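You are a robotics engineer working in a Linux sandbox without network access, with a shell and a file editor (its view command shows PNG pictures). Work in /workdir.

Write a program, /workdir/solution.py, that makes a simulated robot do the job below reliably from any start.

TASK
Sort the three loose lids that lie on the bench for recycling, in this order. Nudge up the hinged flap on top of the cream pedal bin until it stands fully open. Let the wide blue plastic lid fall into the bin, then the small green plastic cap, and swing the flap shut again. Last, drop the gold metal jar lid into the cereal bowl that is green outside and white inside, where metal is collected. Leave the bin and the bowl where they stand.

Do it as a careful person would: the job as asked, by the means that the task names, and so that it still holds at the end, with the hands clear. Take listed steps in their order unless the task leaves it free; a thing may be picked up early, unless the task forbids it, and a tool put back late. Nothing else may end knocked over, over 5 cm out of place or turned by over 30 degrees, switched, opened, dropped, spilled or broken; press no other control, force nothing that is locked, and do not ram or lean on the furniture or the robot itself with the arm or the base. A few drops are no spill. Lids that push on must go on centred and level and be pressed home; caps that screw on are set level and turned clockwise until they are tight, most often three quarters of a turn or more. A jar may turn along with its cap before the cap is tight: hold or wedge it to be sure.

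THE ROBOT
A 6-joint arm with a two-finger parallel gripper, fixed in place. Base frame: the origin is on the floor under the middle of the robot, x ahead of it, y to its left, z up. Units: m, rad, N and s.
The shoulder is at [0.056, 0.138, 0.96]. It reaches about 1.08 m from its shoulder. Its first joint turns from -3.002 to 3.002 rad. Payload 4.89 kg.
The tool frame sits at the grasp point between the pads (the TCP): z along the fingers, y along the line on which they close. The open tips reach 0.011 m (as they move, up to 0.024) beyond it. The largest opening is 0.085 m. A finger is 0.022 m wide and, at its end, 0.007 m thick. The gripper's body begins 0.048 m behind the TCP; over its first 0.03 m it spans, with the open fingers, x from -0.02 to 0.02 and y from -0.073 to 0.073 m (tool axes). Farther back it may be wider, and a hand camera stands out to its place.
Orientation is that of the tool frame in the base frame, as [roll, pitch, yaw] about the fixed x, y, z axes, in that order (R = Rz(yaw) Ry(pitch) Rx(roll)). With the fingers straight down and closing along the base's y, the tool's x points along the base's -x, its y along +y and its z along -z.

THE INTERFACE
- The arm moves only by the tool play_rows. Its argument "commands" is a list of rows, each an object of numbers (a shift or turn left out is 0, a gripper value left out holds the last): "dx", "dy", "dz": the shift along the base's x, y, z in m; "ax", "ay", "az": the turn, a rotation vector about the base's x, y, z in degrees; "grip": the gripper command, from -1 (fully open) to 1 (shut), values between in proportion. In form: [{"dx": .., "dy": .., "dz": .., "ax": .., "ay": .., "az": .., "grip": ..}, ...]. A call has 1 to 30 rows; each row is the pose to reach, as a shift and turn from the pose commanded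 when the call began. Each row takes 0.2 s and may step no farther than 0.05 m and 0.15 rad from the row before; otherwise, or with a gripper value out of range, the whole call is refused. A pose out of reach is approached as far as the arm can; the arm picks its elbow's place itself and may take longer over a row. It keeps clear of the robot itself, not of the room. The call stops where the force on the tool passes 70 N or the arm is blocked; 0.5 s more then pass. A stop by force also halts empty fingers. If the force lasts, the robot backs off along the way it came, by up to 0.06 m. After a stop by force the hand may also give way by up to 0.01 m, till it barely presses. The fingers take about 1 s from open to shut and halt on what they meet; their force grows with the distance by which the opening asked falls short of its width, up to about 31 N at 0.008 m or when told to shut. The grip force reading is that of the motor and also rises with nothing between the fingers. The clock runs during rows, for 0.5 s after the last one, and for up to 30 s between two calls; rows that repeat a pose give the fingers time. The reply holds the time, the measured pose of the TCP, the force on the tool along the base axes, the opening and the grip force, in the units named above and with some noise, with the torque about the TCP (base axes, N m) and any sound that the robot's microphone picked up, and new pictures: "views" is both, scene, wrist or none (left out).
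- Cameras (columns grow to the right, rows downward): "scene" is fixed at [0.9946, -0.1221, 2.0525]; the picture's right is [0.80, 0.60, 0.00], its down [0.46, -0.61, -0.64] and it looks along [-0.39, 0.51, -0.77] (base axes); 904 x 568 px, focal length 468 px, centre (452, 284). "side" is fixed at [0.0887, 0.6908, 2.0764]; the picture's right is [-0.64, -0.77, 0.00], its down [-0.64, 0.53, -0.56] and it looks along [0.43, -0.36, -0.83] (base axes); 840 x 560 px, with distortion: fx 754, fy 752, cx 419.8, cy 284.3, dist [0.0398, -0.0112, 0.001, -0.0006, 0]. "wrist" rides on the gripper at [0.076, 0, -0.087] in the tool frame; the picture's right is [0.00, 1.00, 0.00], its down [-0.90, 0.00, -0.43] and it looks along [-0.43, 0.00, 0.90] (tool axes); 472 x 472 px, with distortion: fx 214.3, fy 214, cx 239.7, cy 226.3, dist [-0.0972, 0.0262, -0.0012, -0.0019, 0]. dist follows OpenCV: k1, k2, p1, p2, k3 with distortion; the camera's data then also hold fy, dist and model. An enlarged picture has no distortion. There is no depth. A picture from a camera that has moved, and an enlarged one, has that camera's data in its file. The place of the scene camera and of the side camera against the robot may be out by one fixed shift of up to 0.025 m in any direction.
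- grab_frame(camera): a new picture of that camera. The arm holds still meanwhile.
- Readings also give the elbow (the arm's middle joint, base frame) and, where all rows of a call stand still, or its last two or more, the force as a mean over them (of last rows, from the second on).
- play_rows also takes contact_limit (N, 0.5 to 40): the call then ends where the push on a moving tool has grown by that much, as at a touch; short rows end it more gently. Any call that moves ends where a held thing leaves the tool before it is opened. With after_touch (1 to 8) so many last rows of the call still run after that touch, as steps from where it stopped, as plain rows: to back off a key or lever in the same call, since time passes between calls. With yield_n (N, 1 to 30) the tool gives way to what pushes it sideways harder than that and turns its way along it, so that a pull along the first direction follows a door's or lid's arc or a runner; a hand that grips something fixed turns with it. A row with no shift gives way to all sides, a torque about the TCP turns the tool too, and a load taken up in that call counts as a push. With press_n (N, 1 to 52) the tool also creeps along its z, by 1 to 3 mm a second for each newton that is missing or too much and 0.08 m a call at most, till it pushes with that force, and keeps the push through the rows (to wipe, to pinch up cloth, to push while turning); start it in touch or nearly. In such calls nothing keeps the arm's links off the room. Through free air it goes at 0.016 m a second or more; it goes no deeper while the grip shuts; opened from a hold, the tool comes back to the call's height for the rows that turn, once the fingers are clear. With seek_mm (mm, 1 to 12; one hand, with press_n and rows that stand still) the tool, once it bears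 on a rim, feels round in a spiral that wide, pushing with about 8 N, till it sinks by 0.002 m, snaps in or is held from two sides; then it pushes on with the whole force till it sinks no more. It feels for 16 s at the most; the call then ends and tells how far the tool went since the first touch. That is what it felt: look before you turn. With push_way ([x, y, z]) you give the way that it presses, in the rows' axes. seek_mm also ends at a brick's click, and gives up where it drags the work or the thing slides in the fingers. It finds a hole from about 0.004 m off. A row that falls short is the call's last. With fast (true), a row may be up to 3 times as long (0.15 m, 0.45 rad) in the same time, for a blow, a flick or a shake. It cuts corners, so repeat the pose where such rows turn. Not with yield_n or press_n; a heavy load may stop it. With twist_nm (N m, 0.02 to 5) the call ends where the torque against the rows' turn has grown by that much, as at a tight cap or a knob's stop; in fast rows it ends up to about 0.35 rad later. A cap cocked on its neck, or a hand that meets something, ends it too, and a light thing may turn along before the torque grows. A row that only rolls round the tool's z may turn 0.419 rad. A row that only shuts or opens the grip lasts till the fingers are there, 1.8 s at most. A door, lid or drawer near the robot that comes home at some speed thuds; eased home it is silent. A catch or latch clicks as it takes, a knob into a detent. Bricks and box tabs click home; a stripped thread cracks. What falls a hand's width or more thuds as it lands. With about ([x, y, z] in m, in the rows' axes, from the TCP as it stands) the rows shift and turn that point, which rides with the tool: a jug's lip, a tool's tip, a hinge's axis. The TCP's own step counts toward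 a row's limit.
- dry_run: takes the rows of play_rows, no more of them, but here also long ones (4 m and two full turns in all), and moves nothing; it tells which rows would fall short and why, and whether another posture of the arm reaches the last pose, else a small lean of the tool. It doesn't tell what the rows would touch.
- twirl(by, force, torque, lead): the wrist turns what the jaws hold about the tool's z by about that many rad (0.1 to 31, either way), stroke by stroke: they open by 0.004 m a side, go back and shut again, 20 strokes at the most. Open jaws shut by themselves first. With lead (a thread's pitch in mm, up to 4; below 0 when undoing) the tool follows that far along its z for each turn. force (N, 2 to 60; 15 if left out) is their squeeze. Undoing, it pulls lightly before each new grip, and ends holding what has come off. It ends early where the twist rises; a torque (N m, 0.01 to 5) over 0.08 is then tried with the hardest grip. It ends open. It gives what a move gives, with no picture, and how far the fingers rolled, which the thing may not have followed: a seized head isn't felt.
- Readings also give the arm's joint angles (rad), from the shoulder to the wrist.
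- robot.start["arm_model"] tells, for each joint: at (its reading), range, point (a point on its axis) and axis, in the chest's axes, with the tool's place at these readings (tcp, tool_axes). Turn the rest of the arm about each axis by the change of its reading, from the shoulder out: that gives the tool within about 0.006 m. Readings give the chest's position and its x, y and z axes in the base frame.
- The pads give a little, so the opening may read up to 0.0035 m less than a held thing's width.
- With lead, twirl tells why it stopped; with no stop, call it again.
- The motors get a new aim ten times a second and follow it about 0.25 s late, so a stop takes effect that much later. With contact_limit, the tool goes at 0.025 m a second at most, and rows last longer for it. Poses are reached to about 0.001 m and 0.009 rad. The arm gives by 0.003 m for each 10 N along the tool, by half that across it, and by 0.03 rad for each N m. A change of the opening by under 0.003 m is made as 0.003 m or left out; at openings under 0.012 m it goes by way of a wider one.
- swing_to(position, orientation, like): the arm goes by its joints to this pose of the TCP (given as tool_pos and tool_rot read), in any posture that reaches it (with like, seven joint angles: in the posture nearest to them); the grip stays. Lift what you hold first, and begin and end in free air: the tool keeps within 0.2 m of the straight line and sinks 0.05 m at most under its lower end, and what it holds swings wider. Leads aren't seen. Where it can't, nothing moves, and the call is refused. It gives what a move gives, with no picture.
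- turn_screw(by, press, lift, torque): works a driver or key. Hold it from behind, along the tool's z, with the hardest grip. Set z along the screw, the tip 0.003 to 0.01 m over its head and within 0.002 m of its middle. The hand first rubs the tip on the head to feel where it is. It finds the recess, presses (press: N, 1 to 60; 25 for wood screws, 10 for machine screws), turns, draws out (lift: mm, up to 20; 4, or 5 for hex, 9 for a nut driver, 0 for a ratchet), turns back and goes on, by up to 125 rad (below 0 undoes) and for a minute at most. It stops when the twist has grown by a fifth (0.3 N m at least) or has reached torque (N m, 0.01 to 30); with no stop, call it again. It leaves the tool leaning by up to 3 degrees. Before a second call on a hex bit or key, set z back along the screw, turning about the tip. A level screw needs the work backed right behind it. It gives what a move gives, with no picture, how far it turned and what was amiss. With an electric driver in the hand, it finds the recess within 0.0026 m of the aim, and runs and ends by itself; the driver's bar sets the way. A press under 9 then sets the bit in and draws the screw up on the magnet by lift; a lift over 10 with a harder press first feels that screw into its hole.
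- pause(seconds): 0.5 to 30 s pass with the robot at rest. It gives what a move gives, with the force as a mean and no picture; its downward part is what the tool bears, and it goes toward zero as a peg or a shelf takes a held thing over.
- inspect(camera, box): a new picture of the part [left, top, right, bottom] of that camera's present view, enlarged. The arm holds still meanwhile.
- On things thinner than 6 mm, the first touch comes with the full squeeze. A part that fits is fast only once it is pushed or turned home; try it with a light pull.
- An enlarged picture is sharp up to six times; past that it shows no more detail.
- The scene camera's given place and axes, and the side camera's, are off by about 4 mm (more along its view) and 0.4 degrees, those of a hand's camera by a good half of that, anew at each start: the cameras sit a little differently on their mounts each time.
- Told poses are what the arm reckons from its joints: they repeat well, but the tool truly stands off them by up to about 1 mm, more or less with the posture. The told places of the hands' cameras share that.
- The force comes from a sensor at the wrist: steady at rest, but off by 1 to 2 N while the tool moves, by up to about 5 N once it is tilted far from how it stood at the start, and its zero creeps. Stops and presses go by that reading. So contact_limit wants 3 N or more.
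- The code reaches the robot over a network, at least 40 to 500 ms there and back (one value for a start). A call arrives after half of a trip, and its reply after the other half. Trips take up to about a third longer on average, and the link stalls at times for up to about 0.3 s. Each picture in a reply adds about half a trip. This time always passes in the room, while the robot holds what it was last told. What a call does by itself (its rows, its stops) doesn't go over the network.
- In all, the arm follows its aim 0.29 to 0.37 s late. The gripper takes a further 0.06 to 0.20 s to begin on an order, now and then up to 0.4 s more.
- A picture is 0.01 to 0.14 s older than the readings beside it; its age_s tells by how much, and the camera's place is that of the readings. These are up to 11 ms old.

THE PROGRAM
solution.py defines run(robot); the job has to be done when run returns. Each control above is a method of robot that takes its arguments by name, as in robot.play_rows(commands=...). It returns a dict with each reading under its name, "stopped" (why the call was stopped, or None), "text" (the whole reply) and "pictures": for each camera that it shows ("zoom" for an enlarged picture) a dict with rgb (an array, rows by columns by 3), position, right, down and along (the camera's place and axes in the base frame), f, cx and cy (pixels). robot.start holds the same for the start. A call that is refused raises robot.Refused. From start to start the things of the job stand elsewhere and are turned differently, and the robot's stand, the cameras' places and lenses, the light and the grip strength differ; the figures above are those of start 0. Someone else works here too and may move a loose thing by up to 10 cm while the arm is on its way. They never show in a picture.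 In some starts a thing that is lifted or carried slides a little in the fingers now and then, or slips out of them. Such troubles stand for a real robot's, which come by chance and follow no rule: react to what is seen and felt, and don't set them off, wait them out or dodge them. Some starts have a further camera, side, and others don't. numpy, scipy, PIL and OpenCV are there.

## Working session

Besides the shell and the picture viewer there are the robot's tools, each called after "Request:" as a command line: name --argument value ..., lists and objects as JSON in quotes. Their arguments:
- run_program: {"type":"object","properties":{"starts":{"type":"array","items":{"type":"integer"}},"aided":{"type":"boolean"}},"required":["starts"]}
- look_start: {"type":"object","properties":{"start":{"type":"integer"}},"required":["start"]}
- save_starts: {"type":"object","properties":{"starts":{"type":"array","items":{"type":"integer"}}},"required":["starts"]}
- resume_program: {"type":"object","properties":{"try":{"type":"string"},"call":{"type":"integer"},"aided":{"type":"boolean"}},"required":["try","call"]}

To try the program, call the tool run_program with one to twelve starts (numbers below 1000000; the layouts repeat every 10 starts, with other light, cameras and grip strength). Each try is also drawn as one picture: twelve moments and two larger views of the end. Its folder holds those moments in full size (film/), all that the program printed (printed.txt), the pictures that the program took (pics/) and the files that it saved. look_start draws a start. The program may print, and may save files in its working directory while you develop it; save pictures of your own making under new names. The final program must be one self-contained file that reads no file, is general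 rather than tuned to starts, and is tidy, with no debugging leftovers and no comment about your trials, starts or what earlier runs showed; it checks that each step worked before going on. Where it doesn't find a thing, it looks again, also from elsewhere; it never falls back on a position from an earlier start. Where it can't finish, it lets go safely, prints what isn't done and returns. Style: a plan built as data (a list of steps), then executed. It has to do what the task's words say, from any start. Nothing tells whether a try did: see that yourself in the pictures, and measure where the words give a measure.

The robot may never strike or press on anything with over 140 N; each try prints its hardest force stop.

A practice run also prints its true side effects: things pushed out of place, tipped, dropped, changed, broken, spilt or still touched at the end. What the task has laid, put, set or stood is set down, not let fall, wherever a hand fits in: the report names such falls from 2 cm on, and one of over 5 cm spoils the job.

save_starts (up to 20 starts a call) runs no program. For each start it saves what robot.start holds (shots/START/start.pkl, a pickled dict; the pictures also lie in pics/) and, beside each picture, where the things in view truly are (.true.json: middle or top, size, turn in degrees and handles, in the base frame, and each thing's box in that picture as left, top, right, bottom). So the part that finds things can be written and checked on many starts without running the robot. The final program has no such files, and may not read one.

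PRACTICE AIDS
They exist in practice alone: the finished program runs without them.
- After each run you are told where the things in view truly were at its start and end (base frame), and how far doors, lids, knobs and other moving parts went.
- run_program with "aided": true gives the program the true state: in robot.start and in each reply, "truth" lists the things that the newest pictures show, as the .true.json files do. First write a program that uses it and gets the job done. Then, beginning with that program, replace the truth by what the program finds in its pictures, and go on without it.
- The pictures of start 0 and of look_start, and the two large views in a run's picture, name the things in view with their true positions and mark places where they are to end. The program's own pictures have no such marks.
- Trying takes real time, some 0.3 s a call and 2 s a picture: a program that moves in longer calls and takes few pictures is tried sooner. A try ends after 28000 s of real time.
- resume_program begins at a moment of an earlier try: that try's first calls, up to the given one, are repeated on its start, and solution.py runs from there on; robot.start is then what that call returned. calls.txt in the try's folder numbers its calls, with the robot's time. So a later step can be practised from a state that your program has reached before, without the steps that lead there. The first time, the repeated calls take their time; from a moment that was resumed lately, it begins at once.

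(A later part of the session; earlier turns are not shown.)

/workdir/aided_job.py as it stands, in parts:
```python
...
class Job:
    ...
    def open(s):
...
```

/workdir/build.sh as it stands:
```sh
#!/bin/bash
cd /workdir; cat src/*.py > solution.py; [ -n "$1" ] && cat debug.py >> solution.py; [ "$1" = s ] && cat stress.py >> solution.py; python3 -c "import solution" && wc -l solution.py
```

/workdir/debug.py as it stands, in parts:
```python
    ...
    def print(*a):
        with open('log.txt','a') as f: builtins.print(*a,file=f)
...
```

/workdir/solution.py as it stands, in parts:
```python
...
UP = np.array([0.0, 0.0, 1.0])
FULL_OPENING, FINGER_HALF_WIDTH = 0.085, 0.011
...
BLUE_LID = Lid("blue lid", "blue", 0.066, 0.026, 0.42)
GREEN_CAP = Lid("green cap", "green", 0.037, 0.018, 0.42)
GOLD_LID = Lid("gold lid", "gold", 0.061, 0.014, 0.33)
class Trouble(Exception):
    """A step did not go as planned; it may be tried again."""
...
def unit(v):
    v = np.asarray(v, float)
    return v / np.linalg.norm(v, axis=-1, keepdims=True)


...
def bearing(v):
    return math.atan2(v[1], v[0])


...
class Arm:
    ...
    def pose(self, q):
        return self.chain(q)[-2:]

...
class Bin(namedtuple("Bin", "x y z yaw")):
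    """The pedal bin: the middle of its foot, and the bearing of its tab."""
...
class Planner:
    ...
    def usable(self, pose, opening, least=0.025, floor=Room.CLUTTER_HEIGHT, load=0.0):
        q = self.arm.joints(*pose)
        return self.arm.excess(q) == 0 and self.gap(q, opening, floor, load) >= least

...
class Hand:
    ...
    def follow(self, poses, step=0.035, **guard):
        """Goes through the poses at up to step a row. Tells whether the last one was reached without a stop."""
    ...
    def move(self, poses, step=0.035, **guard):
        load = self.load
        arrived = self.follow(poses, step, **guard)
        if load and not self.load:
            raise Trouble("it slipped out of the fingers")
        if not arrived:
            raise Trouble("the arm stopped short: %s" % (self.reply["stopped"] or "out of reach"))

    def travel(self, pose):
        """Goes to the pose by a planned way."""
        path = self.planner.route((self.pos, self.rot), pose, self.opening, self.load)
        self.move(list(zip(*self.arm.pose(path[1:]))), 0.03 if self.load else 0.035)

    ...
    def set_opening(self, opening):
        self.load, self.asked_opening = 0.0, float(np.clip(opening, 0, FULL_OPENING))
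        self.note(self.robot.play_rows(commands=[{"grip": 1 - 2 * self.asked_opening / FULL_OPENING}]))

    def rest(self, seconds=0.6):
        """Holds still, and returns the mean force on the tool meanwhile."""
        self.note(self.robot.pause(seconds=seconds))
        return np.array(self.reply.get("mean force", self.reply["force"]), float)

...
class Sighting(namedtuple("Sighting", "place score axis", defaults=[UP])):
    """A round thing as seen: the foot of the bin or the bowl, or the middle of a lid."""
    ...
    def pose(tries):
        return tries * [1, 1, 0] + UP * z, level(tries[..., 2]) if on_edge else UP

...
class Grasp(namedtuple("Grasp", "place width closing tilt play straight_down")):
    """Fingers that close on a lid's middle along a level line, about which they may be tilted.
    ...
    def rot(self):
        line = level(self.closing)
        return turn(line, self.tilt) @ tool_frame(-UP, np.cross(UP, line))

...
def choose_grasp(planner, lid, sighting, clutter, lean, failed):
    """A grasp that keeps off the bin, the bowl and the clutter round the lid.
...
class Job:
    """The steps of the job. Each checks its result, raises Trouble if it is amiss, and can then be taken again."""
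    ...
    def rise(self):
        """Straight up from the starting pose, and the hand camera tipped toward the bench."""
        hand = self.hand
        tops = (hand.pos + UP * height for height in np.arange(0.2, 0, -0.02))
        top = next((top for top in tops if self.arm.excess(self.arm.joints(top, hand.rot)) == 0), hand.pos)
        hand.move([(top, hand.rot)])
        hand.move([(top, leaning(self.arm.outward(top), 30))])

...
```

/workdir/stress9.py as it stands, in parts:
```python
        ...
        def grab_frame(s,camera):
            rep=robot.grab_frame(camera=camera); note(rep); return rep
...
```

```bash
cd /workdir && cat > probe_hold.py <<'E'


# ---- dev only: how well do different grips hold during a plain lift, and how does a lost lid land?
def run(robot):
    import builtins
    job=Job(robot); hand,room=job.hand,job.room
    out=open('hold.txt','w'); T={}
    def take(r):
        for t in r.get('truth',[]):
            if t['name']=='lid':
                for lid in (BLUE_LID,GREEN_CAP,GOLD_LID):
                    if abs(lid.diameter-max(t['size']))<.002: T[lid]=t
            elif t['name'] in('pedal bin','cereal bowl','pedal bin lid'): T[t['name']]=t
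    def look(cams=('wrist',)):
        for c in cams: take(robot.grab_frame(camera=c))
    take(robot.start); job.rise()
    room.bench=.9; c=np.array(T['pedal bin']['centre']); room.bin=Bin(c[0],c[1],.9,bearing(np.array(T['pedal bin lid']['handles'][0])-c))
    room.bowl=np.array([*T['cereal bowl']['centre'][:2],.9])
    class Free:
        def met_by(s,c,r): return np.zeros(len(c))
    def rel(lid): return (np.array(T[lid]['centre'])-hand.pos)@hand.rot*1000
    rng=np.random.default_rng(int(robot.start['pictures']['scene']['rgb'][::7,::7].sum())%9973)
    order=[]
    for _ in range(ROUNDS): order+=[KINDS[i] for i in rng.permutation(len(KINDS))]
    P={lid:np.array(T[lid]['centre']) for lid in (BLUE_LID,GREEN_CAP,GOLD_LID) if lid in T}; events=0
    for n,(lid,lean) in enumerate(order):
        if n>=GIVE_UP and not events: break
        try:
            if lid not in P: continue
            p=P[lid]
            if abs(p[2]-.9-lid.height/2)>.003: continue
            g=choose_grasp(job.planner,lid,Sighting(p,1),Free(),lean,[])
            above=g.pose(Grasp.BACK,Grasp.RISE)
            hand.set_opening(g.opening); hand.travel(above)
            hand.move([g.pose(0.02)],.03)
            hand.move([g.pose(0.0025-lid.height/2+0.008*abs(g.rot[2,2])+0.011*abs(g.rot[2,0])-FINGER_HALF_WIDTH*abs(g.rot[2,0]))],.005)
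            hand.set_opening(g.width-.014)
            if abs(hand.opening-g.width)>.005: raise Trouble('missed')
            hand.load=lid.diameter/2
            r0=(p-hand.pos)@hand.rot*1000; low=(hand.pos,hand.rot); R=hand.rot
            hand.follow([(hand.pos+UP*.3,hand.rot)],.015); s=''
            if hand.load:
                look(); d=rel(lid)-r0; tl=T[lid].get('tilt'); P[lid]=np.array([*T[lid]['centre'][:2],p[2]])
                slid=abs((R@d)[2])>3 or 4<tl%180<176; events+=slid
                s='%s d_base %s tilt %s '%('SLID' if slid else 'held',np.round(R@d,1).tolist(),tl)
                if hand.follow([(low[0]+UP*.025,low[1])],.035):
                    hand.follow([low],.005,contact_limit=5) if slid else hand.follow([low],.008)
            if hand.load:
                hand.set_opening(g.opening); hand.follow([(hand.pos+UP*.2,hand.rot)],.035)
            else:
                events+=1
                z=hand.pos[2]-low[0][2]; hand.set_opening(FULL_OPENING); hand.rest(3.); T.pop(lid,None); P.pop(lid)
                hand.follow([(hand.pos+UP*max(0,.22-z),hand.rot)],.03); look(('wrist','scene'))
                if lid in T: P[lid]=np.array(T[lid]['centre'])
                s+='LOST by %.2f up, moved %s tilt %s'%(z,np.round((P[lid]-p)*1000).tolist() if lid in T else None,T.get(lid,{}).get('tilt'))
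            builtins.print(n,lid.colour,abs(g.tilt),'at',np.round(r0,1).tolist(),'z %.4f'%low[0][2],s,file=out,flush=True)
        except (Trouble,robot.Refused) as e:
            builtins.print(n,lid.colour,'trouble',e,file=out,flush=True); hand.set_opening(FULL_OPENING); hand.follow([(hand.pos+UP*.15,hand.rot)],.03); look(('wrist','scene'))
            if lid in T: P[lid]=np.array(T[lid]['centre'])
KINDS=[(GREEN_CAP,54),(GREEN_CAP,0),(BLUE_LID,54),(BLUE_LID,0)]
ROUNDS=6; GIVE_UP=16
E
cat src/*.py probe_hold.py > solution.py
```

```text
(no output)
```

Request:
run_program --starts '[424,426,531]' --aided true

```text
start 424: the program ran to its end; ended at 570 s after 279 calls; force stops 0; side effects: none; picture: runs/044_start424/film.png
truly, at the start (base frame, m): pedal bin lid middle [0.515, 0.446, 1.263], turned to -0.0 degrees (shut 0.0, open 94.0); lid middle [0.87, 0.092, 0.913], turned -45.0 degrees; pedal bin middle [0.516, 0.445, 1.072], turned -135.0 degrees; lid middle [0.7, 0.205, 0.909], turned -45.0 degrees; lid middle [0.799, 0.163, 0.907], turned -45.0 degrees; cereal bowl middle [0.81, 0.347, 0.934], turned -143.0 degrees
truly, at the end (base frame, m): pedal bin lid middle [0.515, 0.446, 1.263], turned to -0.0 degrees (shut 0.0, open 94.0); lid middle [0.837, 0.095, 0.913], turned 168.0 degrees; pedal bin middle [0.516, 0.445, 1.072], turned -135.0 degrees; lid middle [0.758, 0.222, 0.909], turned -147.0 degrees; lid middle [0.799, 0.163, 0.907], turned -45.0 degrees; cereal bowl middle [0.81, 0.347, 0.934], turned -143.0 degrees; mug middle [1.089, 0.127, 0.947], turned 155.0 degrees; sink stopper middle [1.16, 0.269, 0.917], turned -45.0 degrees
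truly, parts that move: pedal bin lid turns from 0 (shut) to 94 (open) degrees: -0 at the start, -0 to -0 on the way, -0 at the end; towel drawer slides from 0 (shut) to 380 (open) mm: 0 at the start, 0 to 0 on the way, 0 at the end; cutlery drawer slides from 0 (shut) to 380 (open) mm: 0.1 at the start, 0.1 to 0.1 on the way, 0.1 at the end; pedal turns from 0 (shut) to 6 (open) degrees: -0 at the start, -0 to -0 on the way, -0 at the end; kitchen scale tare button slides from 0 (shut) to 2 (open) mm: -0 at the start, -0 to -0 on the way, -0 at the end

start 426: the program ran to its end; ended at 388 s after 186 calls; force stops 0; side effects: none; picture: runs/044_start426/film.png
truly, at the start (base frame, m): pedal bin lid middle [0.672, 0.05, 1.263], turned to -0.0 degrees (shut 0.0, open 94.0); lid middle [0.73, -0.5, 0.913], turned -90.0 degrees; pedal bin middle [0.672, 0.051, 1.072], turned -10.0 degrees; lid middle [0.69, -0.3, 0.909], turned -90.0 degrees; lid middle [0.73, -0.4, 0.907], turned -90.0 degrees; cereal bowl middle [0.938, -0.405, 0.934], turned -43.0 degrees; pedal middle [0.646, -0.097, 0.939], turned to -0.0 degrees (shut 0.0, open 6.0)
truly, at the end (base frame, m): pedal bin lid middle [0.672, 0.05, 1.263], turned to -0.0 degrees (shut 0.0, open 94.0); lid middle [0.727, -0.495, 0.913], turned -81.0 degrees; pedal bin middle [0.672, 0.051, 1.072], turned -10.0 degrees; lid middle [0.69, -0.298, 0.909], turned -96.0 degrees; lid middle [0.73, -0.4, 0.907], turned -90.0 degrees; cereal bowl middle [0.938, -0.405, 0.934], turned -43.0 degrees; pedal middle [0.646, -0.097, 0.939], turned to -0.0 degrees (shut 0.0, open 6.0); mug middle [0.9, -0.03, 0.947], turned -120.0 degrees
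truly, parts that move: pedal bin lid turns from 0 (shut) to 94 (open) degrees: -0 at the start, -0 to -0 on the way, -0 at the end; pedal turns from 0 (shut) to 6 (open) degrees: -0 at the start, -0 to -0 on the way, -0 at the end; cutlery drawer slides from 0 (shut) to 380 (open) mm: 0.1 at the start, 0.1 to 0.1 on the way, 0.1 at the end; kitchen scale tare button slides from 0 (shut) to 2 (open) mm: -0 at the start, -0 to -0 on the way, -0 at the end; towel drawer slides from 0 (shut) to 380 (open) mm: 0 at the start, 0 to 0 on the way, 0 at the end

start 531: the program ran to its end; ended at 648 s after 272 calls; force stops 0; side effects: none; picture: runs/044_start531/film.png
truly, at the start (base frame, m): pedal bin lid middle [0.623, -0.268, 1.263], turned to -0.0 degrees (shut 0.0, open 94.0); lid middle [0.269, -0.622, 0.913], turned -135.0 degrees; pedal bin middle [0.622, -0.269, 1.072], turned 135.0 degrees; lid middle [0.382, -0.453, 0.909], turned -135.0 degrees; lid middle [0.339, -0.552, 0.907], turned -135.0 degrees; cereal bowl middle [0.61, -0.578, 0.934], turned 126.0 degrees; pedal middle [0.728, -0.163, 0.939], turned to -0.0 degrees (shut 0.0, open 6.0)
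truly, at the end (base frame, m): 
truly, parts that move: pedal bin lid turns from 0 (shut) to 94 (open) degrees: -0 at the start, -0 to -0 on the way, -0 at the end; pedal turns from 0 (shut) to 6 (open) degrees: -0 at the start, -0 to -0 on the way, -0 at the end; cutlery drawer slides from 0 (shut) to 380 (open) mm: 0.1 at the start, 0.1 to 0.1 on the way, 0.1 at the end; kitchen scale tare button slides from 0 (shut) to 2 (open) mm: -0 at the start, -0 to -0 on the way, -0 at the end; towel drawer slides from 0 (shut) to 380 (open) mm: 0 at the start, 0 to 0 on the way, 0 at the end
```

```bash
cd /workdir && ./build.sh && tail -n 30 runs/044_*/hold.txt
```

```text
1279 solution.py
==> runs/044_start424/hold.txt <==
0 green 54 at [-6.5, -0.6, 19.6] z 0.9258 held d_base [-0.7, -0.9, 0.6] tilt 3 
1 blue 18 at [0.6, 0.4, 10.8] z 0.9235 held d_base [-0.3, -1.2, 0.0] tilt 0 
2 green 0 at [-0.6, 0.1, 17.0] z 0.9260 SLID d_base [1.0, -0.7, -8.1] tilt 2 
3 blue 54 at [-2.3, 0.4, 10.9] z 0.9213 held d_base [-0.2, 0.0, 0.1] tilt 0 
4 green 0 at [0.1, -0.4, 16.6] z 0.9256 held d_base [-0.9, -0.4, 0.4] tilt 0 
5 green 54 at [-5.7, -0.1, 19.0] z 0.9247 held d_base [0.4, -0.3, -0.1] tilt 0 
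6 blue 54 at [-2.4, -0.4, 11.5] z 0.9217 held d_base [-1.0, -1.2, -0.5] tilt 0 
7 blue 18 at [-0.1, -0.1, 10.4] z 0.9229 held d_base [-6.8, 0.8, -0.1] tilt 1 
8 green 54 at [-6.3, 0.7, 20.2] z 0.9260 held d_base [-0.5, 0.4, 0.1] tilt 0 
9 green 0 at [0.1, 0.1, 16.3] z 0.9253 held d_base [1.0, -0.2, 0.0] tilt 0 
10 blue 18 at [0.6, -0.1, 9.6] z 0.9223 held d_base [0.2, 0.1, 0.1] tilt 0 
11 blue 54 at [-2.6, -0.1, 11.7] z 0.9220 LOST by 0.21 up, moved [7.0, -6.0, 0.0] tilt 0
12 blue 54 at [-1.7, 1.0, 11.4] z 0.9211 held d_base [0.4, 0.8, 0.3] tilt 0 
13 green 0 at [-0.5, 0.0, 16.7] z 0.9257 held d_base [0.2, -0.1, 0.1] tilt 0 
14 blue 18 at [0.1, 0.1, 10.5] z 0.9230 held d_base [-1.9, -0.3, 0.4] tilt 0 
15 green 54 at [-6.3, 0.8, 19.4] z 0.9255 held d_base [0.7, 0.7, 0.0] tilt 0 LOST by 0.04 up, moved [59.0, 21.0, 0.0] tilt 180
16 green 54 at [-5.8, 0.1, 19.0] z 0.9249 held d_base [-0.0, -0.2, 0.2] tilt 180 
17 blue 18 at [0.7, -0.4, 9.4] z 0.9222 held d_base [-0.3, 0.4, -0.2] tilt 0 LOST by 0.14 up, moved [-28.0, 12.0, 0.0] tilt 180
18 green 0 at [0.6, 0.8, 16.2] z 0.9252 held d_base [0.0, -1.3, 0.4] tilt 180 
19 blue 54 at [-2.2, 0.5, 11.8] z 0.9217 held d_base [-0.2, -0.6, 0.3] tilt 180 
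20 green 54 at [-6.5, 0.2, 18.8] z 0.9253 held d_base [1.6, 0.0, 0.4] tilt 180 
21 green 0 at [-0.3, -0.2, 17.3] z 0.9263 held d_base [-0.2, -0.4, 0.5] tilt 180 
22 blue 0 at [-0.1, -0.0, 6.8] z 0.9198 held d_base [-0.6, -0.3, -0.4] tilt 180 
23 blue 54 at [-2.8, 0.1, 11.2] z 0.9219 held d_base [1.1, -1.0, 0.1] tilt 180 

==> runs/044_start426/hold.txt <==
0 blue 54 at [-2.2, -0.3, 11.6] z 0.9216 held d_base [-0.1, 0.3, 0.4] tilt 0 
1 blue 18 at [0.3, -0.1, 10.2] z 0.9228 held d_base [-0.1, 0.1, 1.0] tilt 0 
2 green 0 at [-1.1, 0.5, 17.2] z 0.9262 held d_base [-0.2, -0.3, 0.8] tilt 0 
3 green 54 at [-5.7, -0.1, 19.7] z 0.9252 held d_base [-0.5, 0.1, 0.7] tilt 0 
4 blue 18 at [0.4, 0.3, 10.2] z 0.9228 held d_base [-0.4, 0.9, 0.8] tilt 0 
5 green 0 at [-0.2, 0.1, 16.8] z 0.9258 held d_base [-0.7, 0.4, 0.3] tilt 0 
6 green 54 at [-5.8, -0.3, 19.7] z 0.9254 held d_base [0.9, -0.6, 0.2] tilt 0 
7 blue 54 at [-2.6, -0.5, 11.9] z 0.9221 held d_base [-0.7, -0.2, -0.3] tilt 0 
8 green 0 at [0.5, -1.2, 16.8] z 0.9258 held d_base [0.3, 1.9, 0.2] tilt 0 
9 green 54 at [-5.9, -0.3, 19.6] z 0.9253 held d_base [-0.4, 0.0, -0.2] tilt 1 
10 blue 54 at [-3.5, 0.0, 12.1] z 0.9229 held d_base [-1.1, 0.9, 0.0] tilt 0 
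11 blue 18 at [0.1, -0.7, 9.5] z 0.9221 held d_base [1.1, 0.5, 0.0] tilt 0 
12 green 54 at [-5.6, -0.0, 19.7] z 0.9252 held d_base [-0.3, 0.7, -0.4] tilt 0 
13 blue 54 at [-2.9, 0.0, 11.3] z 0.9220 held d_base [-3.0, 2.1, 0.5] tilt 4 
14 blue 18 at [-0.0, -0.2, 10.7] z 0.9232 held d_base [-0.2, 0.4, 0.7] tilt 0 
15 green 0 at [0.0, 0.3, 16.8] z 0.9258 held d_base [-0.2, -0.4, 0.3] tilt 0 

==> runs/044_start531/hold.txt <==
0 blue 54 at [-2.6, -0.2, 11.6] z 0.9220 held d_base [0.2, 1.5, 0.4] tilt 1 LOST by 0.05 up, moved [-27.0, -141.0, 0.0] tilt 180
1 blue 0 at [0.2, -0.2, 7.9] z 0.9209 held d_base [0.2, 0.4, 0.4] tilt 180 
2 green 54 at [-5.3, 0.2, 19.5] z 0.9248 SLID d_base [0.9, 0.2, -300.5] tilt 0 
3 green 0 at [0.6, -0.7, 17.2] z 0.9262 SLID d_base [0.2, -1.1, -299.4] tilt 0 
4 blue 54 at [-2.7, 0.6, 12.0] z 0.9223 held d_base [0.0, -1.7, -0.3] tilt 180 
5 green 54 at [-5.4, 0.0, 19.2] z 0.9247 SLID d_base [0.2, 1.5, -300.1] tilt 0 
6 green 0 at [-0.1, -0.3, 16.6] z 0.9256 SLID d_base [0.7, -0.7, -299.3] tilt 0 
7 blue 0 at [0.4, -0.3, 8.1] z 0.9211 held d_base [0.3, 1.5, -0.3] tilt 180 
8 blue 54 at [-3.0, -0.4, 10.8] z 0.9218 held d_base [-1.4, -2.1, 0.2] tilt 180 
9 blue 0 at [-0.2, 0.2, 6.7] z 0.9197 held d_base [0.3, 0.6, 0.4] tilt 179 
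10 green 0 at [0.5, -0.1, 16.7] z 0.9257 SLID d_base [0.5, -0.5, -9.2] tilt 0 
11 green 54 at [-6.0, 0.3, 19.7] z 0.9255 held d_base [0.8, -0.7, 0.4] tilt 0 
12 green 54 at [-6.1, -0.2, 19.6] z 0.9255 held d_base [-0.2, -0.6, -0.1] tilt 0 
13 green 0 at [0.0, 0.2, 17.4] z 0.9264 SLID d_base [0.1, -0.8, -8.0] tilt 0 
14 blue 0 at [-0.1, 0.2, 7.8] z 0.9208 held d_base [-0.7, -1.8, 0.4] tilt 180 
15 blue 54 at [-2.4, -0.9, 10.8] z 0.9214 held d_base [-1.3, -1.5, -0.2] tilt 180 
16 green 54 at [-6.2, -0.4, 19.8] z 0.9257 held d_base [-0.9, -0.0, 0.8] tilt 0 
17 green 0 at [-0.5, -0.4, 16.2] z 0.9252 held d_base [0.1, -0.2, 0.1] tilt 0 
18 blue 54 at [-2.2, 0.2, 11.3] z 0.9215 held d_base [1.6, 4.3, 0.4] tilt 176 
19 blue 0 at [0.3, 0.0, 6.9] z 0.9199 held d_base [0.4, 0.1, -0.4] tilt 180 
20 green 54 at [-6.1, 0.0, 18.9] z 0.9250 LOST by 0.16 up, moved None tilt None
21 blue 54 at [-3.3, -0.4, 11.8] z 0.9226 held d_base [-1.1, -2.2, 0.6] tilt 180 
22 blue 0 at [-0.1, -0.3, 6.4] z 0.9194 held d_base [-0.0, 0.2, -0.1] tilt 180 
```

```bash
cd /workdir && python3 - <<'E'
s=open('probe_hold.py').read()
s=s.replace("for n,(lid,lean) in enumerate(order):","for n,(lid,lean,deep) in enumerate(order):")
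s=s.replace("""            above=g.pose(Grasp.BACK,Grasp.RISE)
""","""            if abs(g.tilt)!=lean:
                g2=g._replace(tilt=lean*(np.sign(g.tilt) or 1))
                if job.planner.usable(g2.pose(Grasp.BACK,Grasp.RISE),g2.opening): g=g2
            if deep: g=g._replace(place=p+unit(g.rot[:,2]*[1,1,0])*deep)
            above=g.pose(Grasp.BACK,Grasp.RISE)
""")
s=s.replace("g.pose(0.0025-lid","g.pose(0.0015-lid")
s=s.replace("look(); d=rel(lid)-r0;","T.pop(lid,None); look()\n                if lid not in T: look(('scene','side') if 'side' in robot.start['pictures'] else ('scene',))\n                if lid not in T: T[lid]=dict(centre=p+hand.pos-low[0],tilt=0,unseen=1)\n                d=rel(lid)-r0;")
s=s.replace("slid=abs((R@d)[2])>3 or","slid=np.linalg.norm(d)>3.5 or")
s=s.replace("""s='%s d_base %s tilt %s '%('SLID' if slid else 'held',np.round(R@d,1).tolist(),tl)""","""s='%s d_base %s d_tool %s tilt %s '%('SLID' if slid else 'unseen' if 'unseen' in T[lid] else 'held',np.round(R@d,1).tolist(),np.round(d,1).tolist(),tl)""")
s=s.replace("lid.colour,abs(g.tilt),'at'","lid.colour,'%d/%d'%(abs(g.tilt),deep*1000),'at'")
s=s.replace("KINDS=[(GREEN_CAP,54),(GREEN_CAP,0),(BLUE_LID,54),(BLUE_LID,0)]","KINDS=[(GREEN_CAP,54,0),(GREEN_CAP,0,0),(GREEN_CAP,18,0),(GREEN_CAP,36,0)]")
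s=s.replace("ROUNDS=6; GIVE_UP=16","ROUNDS=7; GIVE_UP=16")
open('probe_hold.py','w').write(s)
E
cat src/*.py probe_hold.py > solution.py; python3 -c "import solution"
cat > holdstat.py <<'E'
import glob,sys,collections,re
tab=collections.defaultdict(collections.Counter)
for pat in sys.argv[1:]:
  for f in sorted(glob.glob(f'runs/{pat}_*/hold.txt')):
    n=0
    for l in open(f):
        w=l.split()
        if w[2]=='trouble': print(f[5:-9],l.strip()); continue
        k=(w[1],w[2]); tab[k]['n']+=1; n+=1
        for t in ('SLID','LOST','unseen'): tab[k][t]+=t in l
        if 'SLID' in l or 'LOST' in l: print(f[5:-9],re.sub(r'held d_base.*tilt \d+ L','(down) L',l.strip()))
for k in sorted(tab): print(k,dict(tab[k]))
E
```

```text
(no output)
```

Request:
run_program --starts '[423,533,535,539,424,100,101,113,204,317,427,428]' --aided true

```text
start 423: the program ran to its end; ended at 658 s after 324 calls; force stops 0; side effects: none; picture: runs/045_start423/film.png
truly, at the start (base frame, m): pedal bin lid middle [0.674, 0.132, 1.263], turned to -0.0 degrees (shut 0.0, open 94.0); lid middle [0.73, -0.35, 0.913], turned -90.0 degrees; pedal bin middle [0.674, 0.131, 1.072], turned 176.0 degrees; lid middle [0.69, -0.15, 0.909], turned -90.0 degrees; lid middle [0.73, -0.25, 0.907], turned -90.0 degrees; cereal bowl middle [0.927, -0.249, 0.934], turned 66.0 degrees; pedal middle [0.684, 0.281, 0.939], turned to -0.0 degrees (shut 0.0, open 6.0)
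truly, at the end (base frame, m): pedal bin lid middle [0.674, 0.132, 1.263], turned to -0.0 degrees (shut 0.0, open 94.0); lid middle [0.73, -0.35, 0.913], turned -90.0 degrees; pedal bin middle [0.674, 0.131, 1.072], turned 176.0 degrees; lid middle [0.742, -0.194, 0.909], turned 176.0 degrees; lid middle [0.721, -0.264, 0.907], turned -95.0 degrees; cereal bowl middle [0.927, -0.249, 0.934], turned 66.0 degrees; mug middle [0.91, -0.48, 0.947], turned 110.0 degrees; mug middle [0.9, 0.12, 0.947], turned -120.0 degrees; kitchen scale tare button middle [1.114, -0.245, 0.919], slid to -0.0 (shut 0.0, open 0.002)
truly, parts that move: pedal bin lid turns from 0 (shut) to 94 (open) degrees: -0 at the start, -0 to -0 on the way, -0 at the end; pedal turns from 0 (shut) to 6 (open) degrees: -0 at the start, -0 to -0 on the way, -0 at the end; towel drawer slides from 0 (shut) to 380 (open) mm: 0 at the start, 0 to 0 on the way, 0 at the end; cutlery drawer slides from 0 (shut) to 380 (open) mm: 0.1 at the start, 0.1 to 0.1 on the way, 0.1 at the end; kitchen scale tare button slides from 0 (shut) to 2 (open) mm: -0 at the start, -0 to -0 on the way, -0 at the end; kettle lid turns from 0 (shut) to 82 (open) degrees: -0 at the start, -0 to -0 on the way, -0 at the end

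start 533: the program ran to its end; ended at 331 s after 164 calls; force stops 0; side effects: none; picture: runs/045_start533/film.png
truly, at the start (base frame, m): pedal bin lid middle [0.674, 0.132, 1.263], turned to -0.0 degrees (shut 0.0, open 94.0); lid middle [0.73, -0.35, 0.913], turned -90.0 degrees; pedal bin middle [0.674, 0.131, 1.072], turned 176.0 degrees; lid middle [0.69, -0.15, 0.909], turned -90.0 degrees; lid middle [0.73, -0.25, 0.907], turned -90.0 degrees; cereal bowl middle [0.927, -0.249, 0.934], turned 66.0 degrees; pedal middle [0.684, 0.281, 0.939], turned to -0.0 degrees (shut 0.0, open 6.0)
truly, at the end (base frame, m): pedal bin lid middle [0.674, 0.132, 1.263], turned to -0.0 degrees (shut 0.0, open 94.0); lid middle [0.73, -0.35, 0.913], turned -90.0 degrees; pedal bin middle [0.674, 0.131, 1.072], turned 176.0 degrees; lid middle [0.636, -0.141, 0.918], turned 122.0 degrees; lid middle [0.73, -0.25, 0.907], turned -90.0 degrees; cereal bowl middle [0.927, -0.249, 0.934], turned 66.0 degrees; mug middle [0.9, 0.12, 0.947], turned -120.0 degrees
truly, parts that move: pedal bin lid turns from 0 (shut) to 94 (open) degrees: -0 at the start, -0 to -0 on the way, -0 at the end; pedal turns from 0 (shut) to 6 (open) degrees: -0 at the start, -0 to -0 on the way, -0 at the end; towel drawer slides from 0 (shut) to 380 (open) mm: 0 at the start, 0 to 0 on the way, 0 at the end; cutlery drawer slides from 0 (shut) to 380 (open) mm: 0.1 at the start, 0.1 to 0.1 on the way, 0.1 at the end; kitchen scale tare button slides from 0 (shut) to 2 (open) mm: -0 at the start, -0 to -0 on the way, -0 at the end

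start 535: the program ran to its end; ended at 672 s after 327 calls; force stops 0; side effects: none; picture: runs/045_start535/film.png
truly, at the start (base frame, m): pedal bin lid middle [0.404, 0.533, 1.263], turned to -0.0 degrees (shut 0.0, open 94.0); lid middle [0.87, 0.163, 0.913], turned -45.0 degrees; pedal bin middle [0.405, 0.532, 1.072], turned -138.0 degrees; lid middle [0.7, 0.276, 0.909], turned -45.0 degrees; lid middle [0.799, 0.233, 0.907], turned -45.0 degrees; cereal bowl middle [0.81, 0.447, 0.934], turned 88.0 degrees
truly, at the end (base frame, m): pedal bin lid middle [0.404, 0.533, 1.263], turned to -0.0 degrees (shut 0.0, open 94.0); lid middle [0.87, 0.163, 0.913], turned -45.0 degrees; pedal bin middle [0.405, 0.532, 1.072], turned -138.0 degrees; lid middle [0.687, 0.319, 0.909], turned -176.0 degrees; lid middle [0.799, 0.233, 0.907], turned -45.0 degrees; cereal bowl middle [0.81, 0.447, 0.934], turned 88.0 degrees; mug middle [0.658, 0.615, 0.947], turned -75.0 degrees
truly, parts that move: pedal bin lid turns from 0 (shut) to 94 (open) degrees: -0 at the start, -0 to -0 on the way, -0 at the end; towel drawer slides from 0 (shut) to 380 (open) mm: 0 at the start, 0 to 0 on the way, 0 at the end; cutlery drawer slides from 0 (shut) to 380 (open) mm: 0.1 at the start, 0.1 to 0.1 on the way, 0.1 at the end; kitchen scale tare button slides from 0 (shut) to 2 (open) mm: -0 at the start, -0 to -0 on the way, -0 at the end; kettle lid turns from 0 (shut) to 82 (open) degrees: -0 at the start, -0 to -0 on the way, -0 at the end

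start 539: the program ran to its end; ended at 650 s after 321 calls; force stops 0; side effects: none; picture: runs/045_start539/film.png
truly, at the start (base frame, m): pedal bin lid middle [0.445, 0.517, 1.263], turned to -0.0 degrees (shut 0.0, open 94.0); lid middle [0.799, 0.163, 0.913], turned -45.0 degrees; pedal bin middle [0.445, 0.516, 1.072], turned -135.0 degrees; lid middle [0.629, 0.276, 0.909], turned -45.0 degrees; lid middle [0.728, 0.233, 0.907], turned -45.0 degrees; cereal bowl middle [0.849, 0.438, 0.934], turned 42.0 degrees
truly, at the end (base frame, m): pedal bin lid middle [0.445, 0.517, 1.263], turned to -0.0 degrees (shut 0.0, open 94.0); lid middle [0.799, 0.163, 0.913], turned -45.0 degrees; pedal bin middle [0.445, 0.516, 1.072], turned -135.0 degrees; lid middle [0.543, 0.24, 0.909], turned -71.0 degrees; lid middle [0.728, 0.233, 0.907], turned -45.0 degrees; cereal bowl middle [0.849, 0.438, 0.934], turned 42.0 degrees; mug middle [0.587, 0.615, 0.947], turned -75.0 degrees
truly, parts that move: pedal bin lid turns from 0 (shut) to 94 (open) degrees: -0 at the start, -0 to -0 on the way, -0 at the end; towel drawer slides from 0 (shut) to 380 (open) mm: 0 at the start, 0 to 0 on the way, 0 at the end; cutlery drawer slides from 0 (shut) to 380 (open) mm: 0.1 at the start, 0.1 to 0.1 on the way, 0.1 at the end; kitchen scale tare button slides from 0 (shut) to 2 (open) mm: -0 at the start, -0 to -0 on the way, -0 at the end

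start 424: the program ran to its end; ended at 602 s after 313 calls; force stops 0; side effects: cereal bowl was pushed out of place; picture: runs/045_start424/film.png
truly, at the start (base frame, m): pedal bin lid middle [0.515, 0.446, 1.263], turned to -0.0 degrees (shut 0.0, open 94.0); lid middle [0.87, 0.092, 0.913], turned -45.0 degrees; pedal bin middle [0.516, 0.445, 1.072], turned -135.0 degrees; lid middle [0.7, 0.205, 0.909], turned -45.0 degrees; lid middle [0.799, 0.163, 0.907], turned -45.0 degrees; cereal bowl middle [0.81, 0.347, 0.934], turned -143.0 degrees
truly, at the end (base frame, m): pedal bin lid middle [0.515, 0.446, 1.263], turned to -0.0 degrees (shut 0.0, open 94.0); lid middle [0.87, 0.092, 0.913], turned -45.0 degrees; pedal bin middle [0.516, 0.445, 1.072], turned -135.0 degrees; lid middle [0.877, 0.291, 0.909], turned -15.0 degrees; lid middle [0.799, 0.163, 0.907], turned -45.0 degrees; cereal bowl middle [0.762, 0.388, 0.934], turned -152.0 degrees; kitchen scale tare button middle [1.067, 0.438, 0.919], slid to -0.0 (shut 0.0, open 0.002); mug middle [1.089, 0.127, 0.947], turned 155.0 degrees; sink stopper middle [1.16, 0.269, 0.917], turned -45.0 degrees; kettle lid middle [0.858, 0.668, 1.115], turned to -0.0 degrees (shut 0.0, open 82.0); kitchen scale middle [1.089, 0.537, 0.909], turned -45.0 degrees; mug middle [0.658, 0.544, 0.947], turned -75.0 degrees; measuring jug middle [1.245, 0.424, 0.972], turned -45.0 degrees; kettle middle [0.839, 0.688, 1.014], turned 135.0 degrees; kettle base middle [0.861, 0.666, 0.911], turned 135.0 degrees
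truly, parts that move: pedal bin lid turns from 0 (shut) to 94 (open) degrees: -0 at the start, -0 to -0 on the way, -0 at the end; towel drawer slides from 0 (shut) to 380 (open) mm: 0 at the start, 0 to 0 on the way, 0 at the end; cutlery drawer slides from 0 (shut) to 380 (open) mm: 0.1 at the start, 0.1 to 0.1 on the way, 0.1 at the end; kitchen scale tare button slides from 0 (shut) to 2 (open) mm: -0 at the start, -0 to -0 on the way, -0 at the end; pedal turns from 0 (shut) to 6 (open) degrees: -0 at the start, -0 to -0 on the way, -0 at the end; kettle lid turns from 0 (shut) to 82 (open) degrees: -0 at the start, -0 to -0 on the way, -0 at the end

start 100: the program ran to its end; ended at 793 s after 328 calls; force stops 0; side effects: none; picture: runs/045_start100/film.png
truly, at the start (base frame, m): pedal bin lid middle [0.48, 0.482, 1.263], turned to -0.0 degrees (shut 0.0, open 94.0); lid middle [0.834, 0.127, 0.913], turned -45.0 degrees; pedal bin middle [0.481, 0.481, 1.072], turned -135.0 degrees; lid middle [0.665, 0.24, 0.909], turned -45.0 degrees; lid middle [0.764, 0.198, 0.907], turned -45.0 degrees; cereal bowl middle [0.938, 0.351, 0.934], turned 68.0 degrees
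truly, at the end (base frame, m): pedal bin lid middle [0.48, 0.482, 1.263], turned to -0.0 degrees (shut 0.0, open 94.0); lid middle [0.834, 0.127, 0.913], turned -45.0 degrees; pedal bin middle [0.481, 0.481, 1.072], turned -135.0 degrees; lid middle [0.593, 0.199, 0.909], turned 63.0 degrees; lid middle [0.764, 0.198, 0.907], turned -45.0 degrees; cereal bowl middle [0.938, 0.351, 0.934], turned 68.0 degrees; mug middle [0.622, 0.58, 0.947], turned -75.0 degrees
truly, parts that move: pedal bin lid turns from 0 (shut) to 94 (open) degrees: -0 at the start, -0 to -0 on the way, -0 at the end; towel drawer slides from 0 (shut) to 380 (open) mm: 0 at the start, 0 to 0 on the way, 0 at the end; cutlery drawer slides from 0 (shut) to 380 (open) mm: 0.1 at the start, 0.1 to 0.1 on the way, 0.1 at the end; kitchen scale tare button slides from 0 (shut) to 2 (open) mm: -0 at the start, -0 to -0 on the way, -0 at the end; pedal turns from 0 (shut) to 6 (open) degrees: -0 at the start, -0 to -0 on the way, -0 at the end

start 101: the program ran to its end; ended at 650 s after 324 calls; force stops 0; side effects: none; picture: runs/045_start101/film.png
truly, at the start (base frame, m): pedal bin lid middle [0.623, -0.268, 1.263], turned to -0.0 degrees (shut 0.0, open 94.0); lid middle [0.269, -0.622, 0.913], turned -135.0 degrees; pedal bin middle [0.622, -0.269, 1.072], turned 135.0 degrees; lid middle [0.382, -0.453, 0.909], turned -135.0 degrees; lid middle [0.339, -0.552, 0.907], turned -135.0 degrees; cereal bowl middle [0.61, -0.578, 0.934], turned 126.0 degrees; pedal middle [0.728, -0.163, 0.939], turned to -0.0 degrees (shut 0.0, open 6.0)
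truly, at the end (base frame, m): pedal bin lid middle [0.623, -0.268, 1.263], turned to -0.0 degrees (shut 0.0, open 94.0); lid middle [0.269, -0.622, 0.913], turned -135.0 degrees; pedal bin middle [0.622, -0.269, 1.072], turned 135.0 degrees; lid middle [0.464, -0.49, 0.909], turned -169.0 degrees; lid middle [0.339, -0.552, 0.907], turned -135.0 degrees; cereal bowl middle [0.61, -0.578, 0.934], turned 126.0 degrees; mug middle [0.721, -0.41, 0.947], turned -165.0 degrees; kettle lid middle [0.845, -0.611, 1.115], turned to -0.0 degrees (shut 0.0, open 82.0); kitchen scale tare button middle [0.614, -0.82, 0.919], slid to -0.0 (shut 0.0, open 0.002); kettle middle [0.865, -0.591, 1.014], turned 45.0 degrees; mug middle [0.304, -0.841, 0.947], turned 65.0 degrees
truly, parts that move: pedal bin lid turns from 0 (shut) to 94 (open) degrees: -0 at the start, -0 to -0 on the way, -0 at the end; pedal turns from 0 (shut) to 6 (open) degrees: -0 at the start, -0 to -0 on the way, -0 at the end; towel drawer slides from 0 (shut) to 380 (open) mm: 0 at the start, 0 to 0 on the way, 0 at the end; cutlery drawer slides from 0 (shut) to 380 (open) mm: 0.1 at the start, 0.1 to 0.1 on the way, 0.1 at the end; kitchen scale tare button slides from 0 (shut) to 2 (open) mm: -0 at the start, -0 to -0 on the way, -0 at the end; kettle lid turns from 0 (shut) to 82 (open) degrees: -0 at the start, -0 to -0 on the way, -0 at the end

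start 113: the program ran to its end; ended at 368 s after 184 calls; force stops 0; side effects: cooking oil bottle/cap on the floor; picture: runs/045_start113/film.png
truly, at the start (base frame, m): pedal bin lid middle [0.674, 0.132, 1.263], turned to -0.0 degrees (shut 0.0, open 94.0); lid middle [0.73, -0.35, 0.913], turned -90.0 degrees; pedal bin middle [0.674, 0.131, 1.072], turned 176.0 degrees; lid middle [0.69, -0.15, 0.909], turned -90.0 degrees; lid middle [0.73, -0.25, 0.907], turned -90.0 degrees; cereal bowl middle [0.927, -0.249, 0.934], turned 66.0 degrees; pedal middle [0.684, 0.281, 0.939], turned to -0.0 degrees (shut 0.0, open 6.0)
truly, at the end (base frame, m): pedal bin lid middle [0.674, 0.132, 1.263], turned to -0.0 degrees (shut 0.0, open 94.0); lid middle [0.73, -0.35, 0.913], turned -90.0 degrees; pedal bin middle [0.674, 0.131, 1.072], turned 176.0 degrees; lid middle [-0.181, 0.18, 0.019], turned -56.0 degrees; lid middle [0.73, -0.25, 0.907], turned -90.0 degrees; cereal bowl middle [0.927, -0.249, 0.934], turned 66.0 degrees; mug middle [0.9, 0.12, 0.947], turned -120.0 degrees
truly, parts that move: pedal bin lid turns from 0 (shut) to 94 (open) degrees: -0 at the start, -0 to -0 on the way, -0 at the end; pedal turns from 0 (shut) to 6 (open) degrees: -0 at the start, -0 to -0 on the way, -0 at the end; towel drawer slides from 0 (shut) to 380 (open) mm: 0 at the start, 0 to 0 on the way, 0 at the end; cutlery drawer slides from 0 (shut) to 380 (open) mm: 0.1 at the start, 0.1 to 0.1 on the way, 0.1 at the end; kitchen scale tare button slides from 0 (shut) to 2 (open) mm: -0 at the start, -0 to -0 on the way, -0 at the end

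start 204: the program ran to its end; ended at 728 s after 335 calls; force stops 0; side effects: none; picture: runs/045_start204/film.png
truly, at the start (base frame, m): pedal bin lid middle [0.515, 0.446, 1.263], turned to -0.0 degrees (shut 0.0, open 94.0); lid middle [0.87, 0.092, 0.913], turned -45.0 degrees; pedal bin middle [0.516, 0.445, 1.072], turned -135.0 degrees; lid middle [0.7, 0.205, 0.909], turned -45.0 degrees; lid middle [0.799, 0.163, 0.907], turned -45.0 degrees; cereal bowl middle [0.81, 0.347, 0.934], turned -143.0 degrees
truly, at the end (base frame, m): pedal bin lid middle [0.515, 0.446, 1.263], turned to -0.0 degrees (shut 0.0, open 94.0); lid middle [0.87, 0.092, 0.913], turned -45.0 degrees; pedal bin middle [0.516, 0.445, 1.072], turned -135.0 degrees; lid middle [0.583, 0.209, 0.909], turned -123.0 degrees; lid middle [0.799, 0.163, 0.907], turned -45.0 degrees; cereal bowl middle [0.81, 0.347, 0.934], turned -143.0 degrees; mug middle [0.658, 0.544, 0.947], turned -75.0 degrees
truly, parts that move: pedal bin lid turns from 0 (shut) to 94 (open) degrees: -0 at the start, -0 to -0 on the way, -0 at the end; towel drawer slides from 0 (shut) to 380 (open) mm: 0 at the start, 0 to 0 on the way, 0 at the end; cutlery drawer slides from 0 (shut) to 380 (open) mm: 0.1 at the start, 0.1 to 0.1 on the way, 0.1 at the end; kitchen scale tare button slides from 0 (shut) to 2 (open) mm: -0 at the start, -0 to -0 on the way, -0 at the end; pedal turns from 0 (shut) to 6 (open) degrees: -0 at the start, -0 to -0 on the way, -0 at the end

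start 317: the program ran to its end; ended at 744 s after 328 calls; force stops 0; side effects: none; picture: runs/045_start317/film.png
truly, at the start (base frame, m): pedal bin lid middle [0.48, 0.482, 1.263], turned to -0.0 degrees (shut 0.0, open 94.0); lid middle [0.834, 0.127, 0.913], turned -45.0 degrees; pedal bin middle [0.481, 0.481, 1.072], turned -135.0 degrees; lid middle [0.665, 0.24, 0.909], turned -45.0 degrees; lid middle [0.764, 0.198, 0.907], turned -45.0 degrees; cereal bowl middle [0.905, 0.362, 0.934], turned -122.0 degrees
truly, at the end (base frame, m): pedal bin lid middle [0.48, 0.482, 1.263], turned to -0.0 degrees (shut 0.0, open 94.0); lid middle [0.834, 0.127, 0.913], turned -45.0 degrees; pedal bin middle [0.481, 0.481, 1.072], turned -135.0 degrees; lid middle [0.708, 0.23, 0.909], turned -24.0 degrees; lid middle [0.766, 0.198, 0.907], turned -45.0 degrees; cereal bowl middle [0.905, 0.362, 0.934], turned -122.0 degrees; mug middle [1.054, 0.163, 0.947], turned 155.0 degrees; mug middle [0.622, 0.58, 0.947], turned -75.0 degrees
truly, parts that move: pedal bin lid turns from 0 (shut) to 94 (open) degrees: -0 at the start, -0 to -0 on the way, -0 at the end; towel drawer slides from 0 (shut) to 380 (open) mm: 0 at the start, 0 to 0 on the way, 0 at the end; cutlery drawer slides from 0 (shut) to 380 (open) mm: 0.1 at the start, 0.1 to 0.1 on the way, 0.1 at the end; pedal turns from 0 (shut) to 6 (open) degrees: -0 at the start, -0 to -0 on the way, -0 at the end; kitchen scale tare button slides from 0 (shut) to 2 (open) mm: -0 at the start, -0 to -0 on the way, -0 at the end

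start 427: the program ran to its end; ended at 667 s after 333 calls; force stops 0; side effects: none; picture: runs/045_start427/film.png
truly, at the start (base frame, m): pedal bin lid middle [0.48, 0.482, 1.263], turned to -0.0 degrees (shut 0.0, open 94.0); lid middle [0.834, 0.127, 0.913], turned -45.0 degrees; pedal bin middle [0.481, 0.481, 1.072], turned -135.0 degrees; lid middle [0.665, 0.24, 0.909], turned -45.0 degrees; lid middle [0.764, 0.198, 0.907], turned -45.0 degrees; cereal bowl middle [0.905, 0.362, 0.934], turned -122.0 degrees
truly, at the end (base frame, m): pedal bin lid middle [0.48, 0.482, 1.263], turned to -0.0 degrees (shut 0.0, open 94.0); lid middle [0.834, 0.127, 0.913], turned -45.0 degrees; pedal bin middle [0.481, 0.481, 1.072], turned -135.0 degrees; lid middle [0.573, 0.207, 0.909], turned 6.0 degrees; lid middle [0.764, 0.198, 0.907], turned -45.0 degrees; cereal bowl middle [0.905, 0.362, 0.934], turned -122.0 degrees; mug middle [0.622, 0.58, 0.947], turned -75.0 degrees
truly, parts that move: pedal bin lid turns from 0 (shut) to 94 (open) degrees: -0 at the start, -0 to -0 on the way, -0 at the end; towel drawer slides from 0 (shut) to 380 (open) mm: 0 at the start, 0 to 0 on the way, 0 at the end; cutlery drawer slides from 0 (shut) to 380 (open) mm: 0.1 at the start, 0.1 to 0.1 on the way, 0.1 at the end; kitchen scale tare button slides from 0 (shut) to 2 (open) mm: -0 at the start, -0 to -0 on the way, -0 at the end

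start 428: the program ran to its end; ended at 708 s after 324 calls; force stops 0; side effects: none; picture: runs/045_start428/film.png
truly, at the start (base frame, m): pedal bin lid middle [0.438, 0.499, 1.263], turned to -0.0 degrees (shut 0.0, open 94.0); lid middle [0.87, 0.163, 0.913], turned -45.0 degrees; pedal bin middle [0.438, 0.5, 1.072], turned 47.0 degrees; lid middle [0.7, 0.276, 0.909], turned -45.0 degrees; lid middle [0.799, 0.233, 0.907], turned -45.0 degrees; cereal bowl middle [0.908, 0.447, 0.934], turned 86.0 degrees; pedal middle [0.547, 0.398, 0.939], turned to -0.0 degrees (shut 0.0, open 6.0)
truly, at the end (base frame, m): pedal bin lid middle [0.438, 0.499, 1.263], turned to -0.0 degrees (shut 0.0, open 94.0); lid middle [0.87, 0.163, 0.913], turned -45.0 degrees; pedal bin middle [0.438, 0.5, 1.072], turned 47.0 degrees; lid middle [0.675, 0.304, 0.909], turned -162.0 degrees; lid middle [0.799, 0.233, 0.907], turned -45.0 degrees; cereal bowl middle [0.908, 0.447, 0.934], turned 86.0 degrees; pedal middle [0.547, 0.398, 0.939], turned to -0.0 degrees (shut 0.0, open 6.0); mug middle [0.658, 0.615, 0.947], turned -75.0 degrees
truly, parts that move: pedal bin lid turns from 0 (shut) to 94 (open) degrees: -0 at the start, -0 to -0 on the way, -0 at the end; pedal turns from 0 (shut) to 6 (open) degrees: -0 at the start, -0 to -0 on the way, -0 at the end; towel drawer slides from 0 (shut) to 380 (open) mm: 0 at the start, 0 to 0 on the way, 0 at the end; cutlery drawer slides from 0 (shut) to 380 (open) mm: 0.1 at the start, 0.1 to 0.1 on the way, 0.1 at the end; kitchen scale tare button slides from 0 (shut) to 2 (open) mm: -0 at the start, -0 to -0 on the way, -0 at the end
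```

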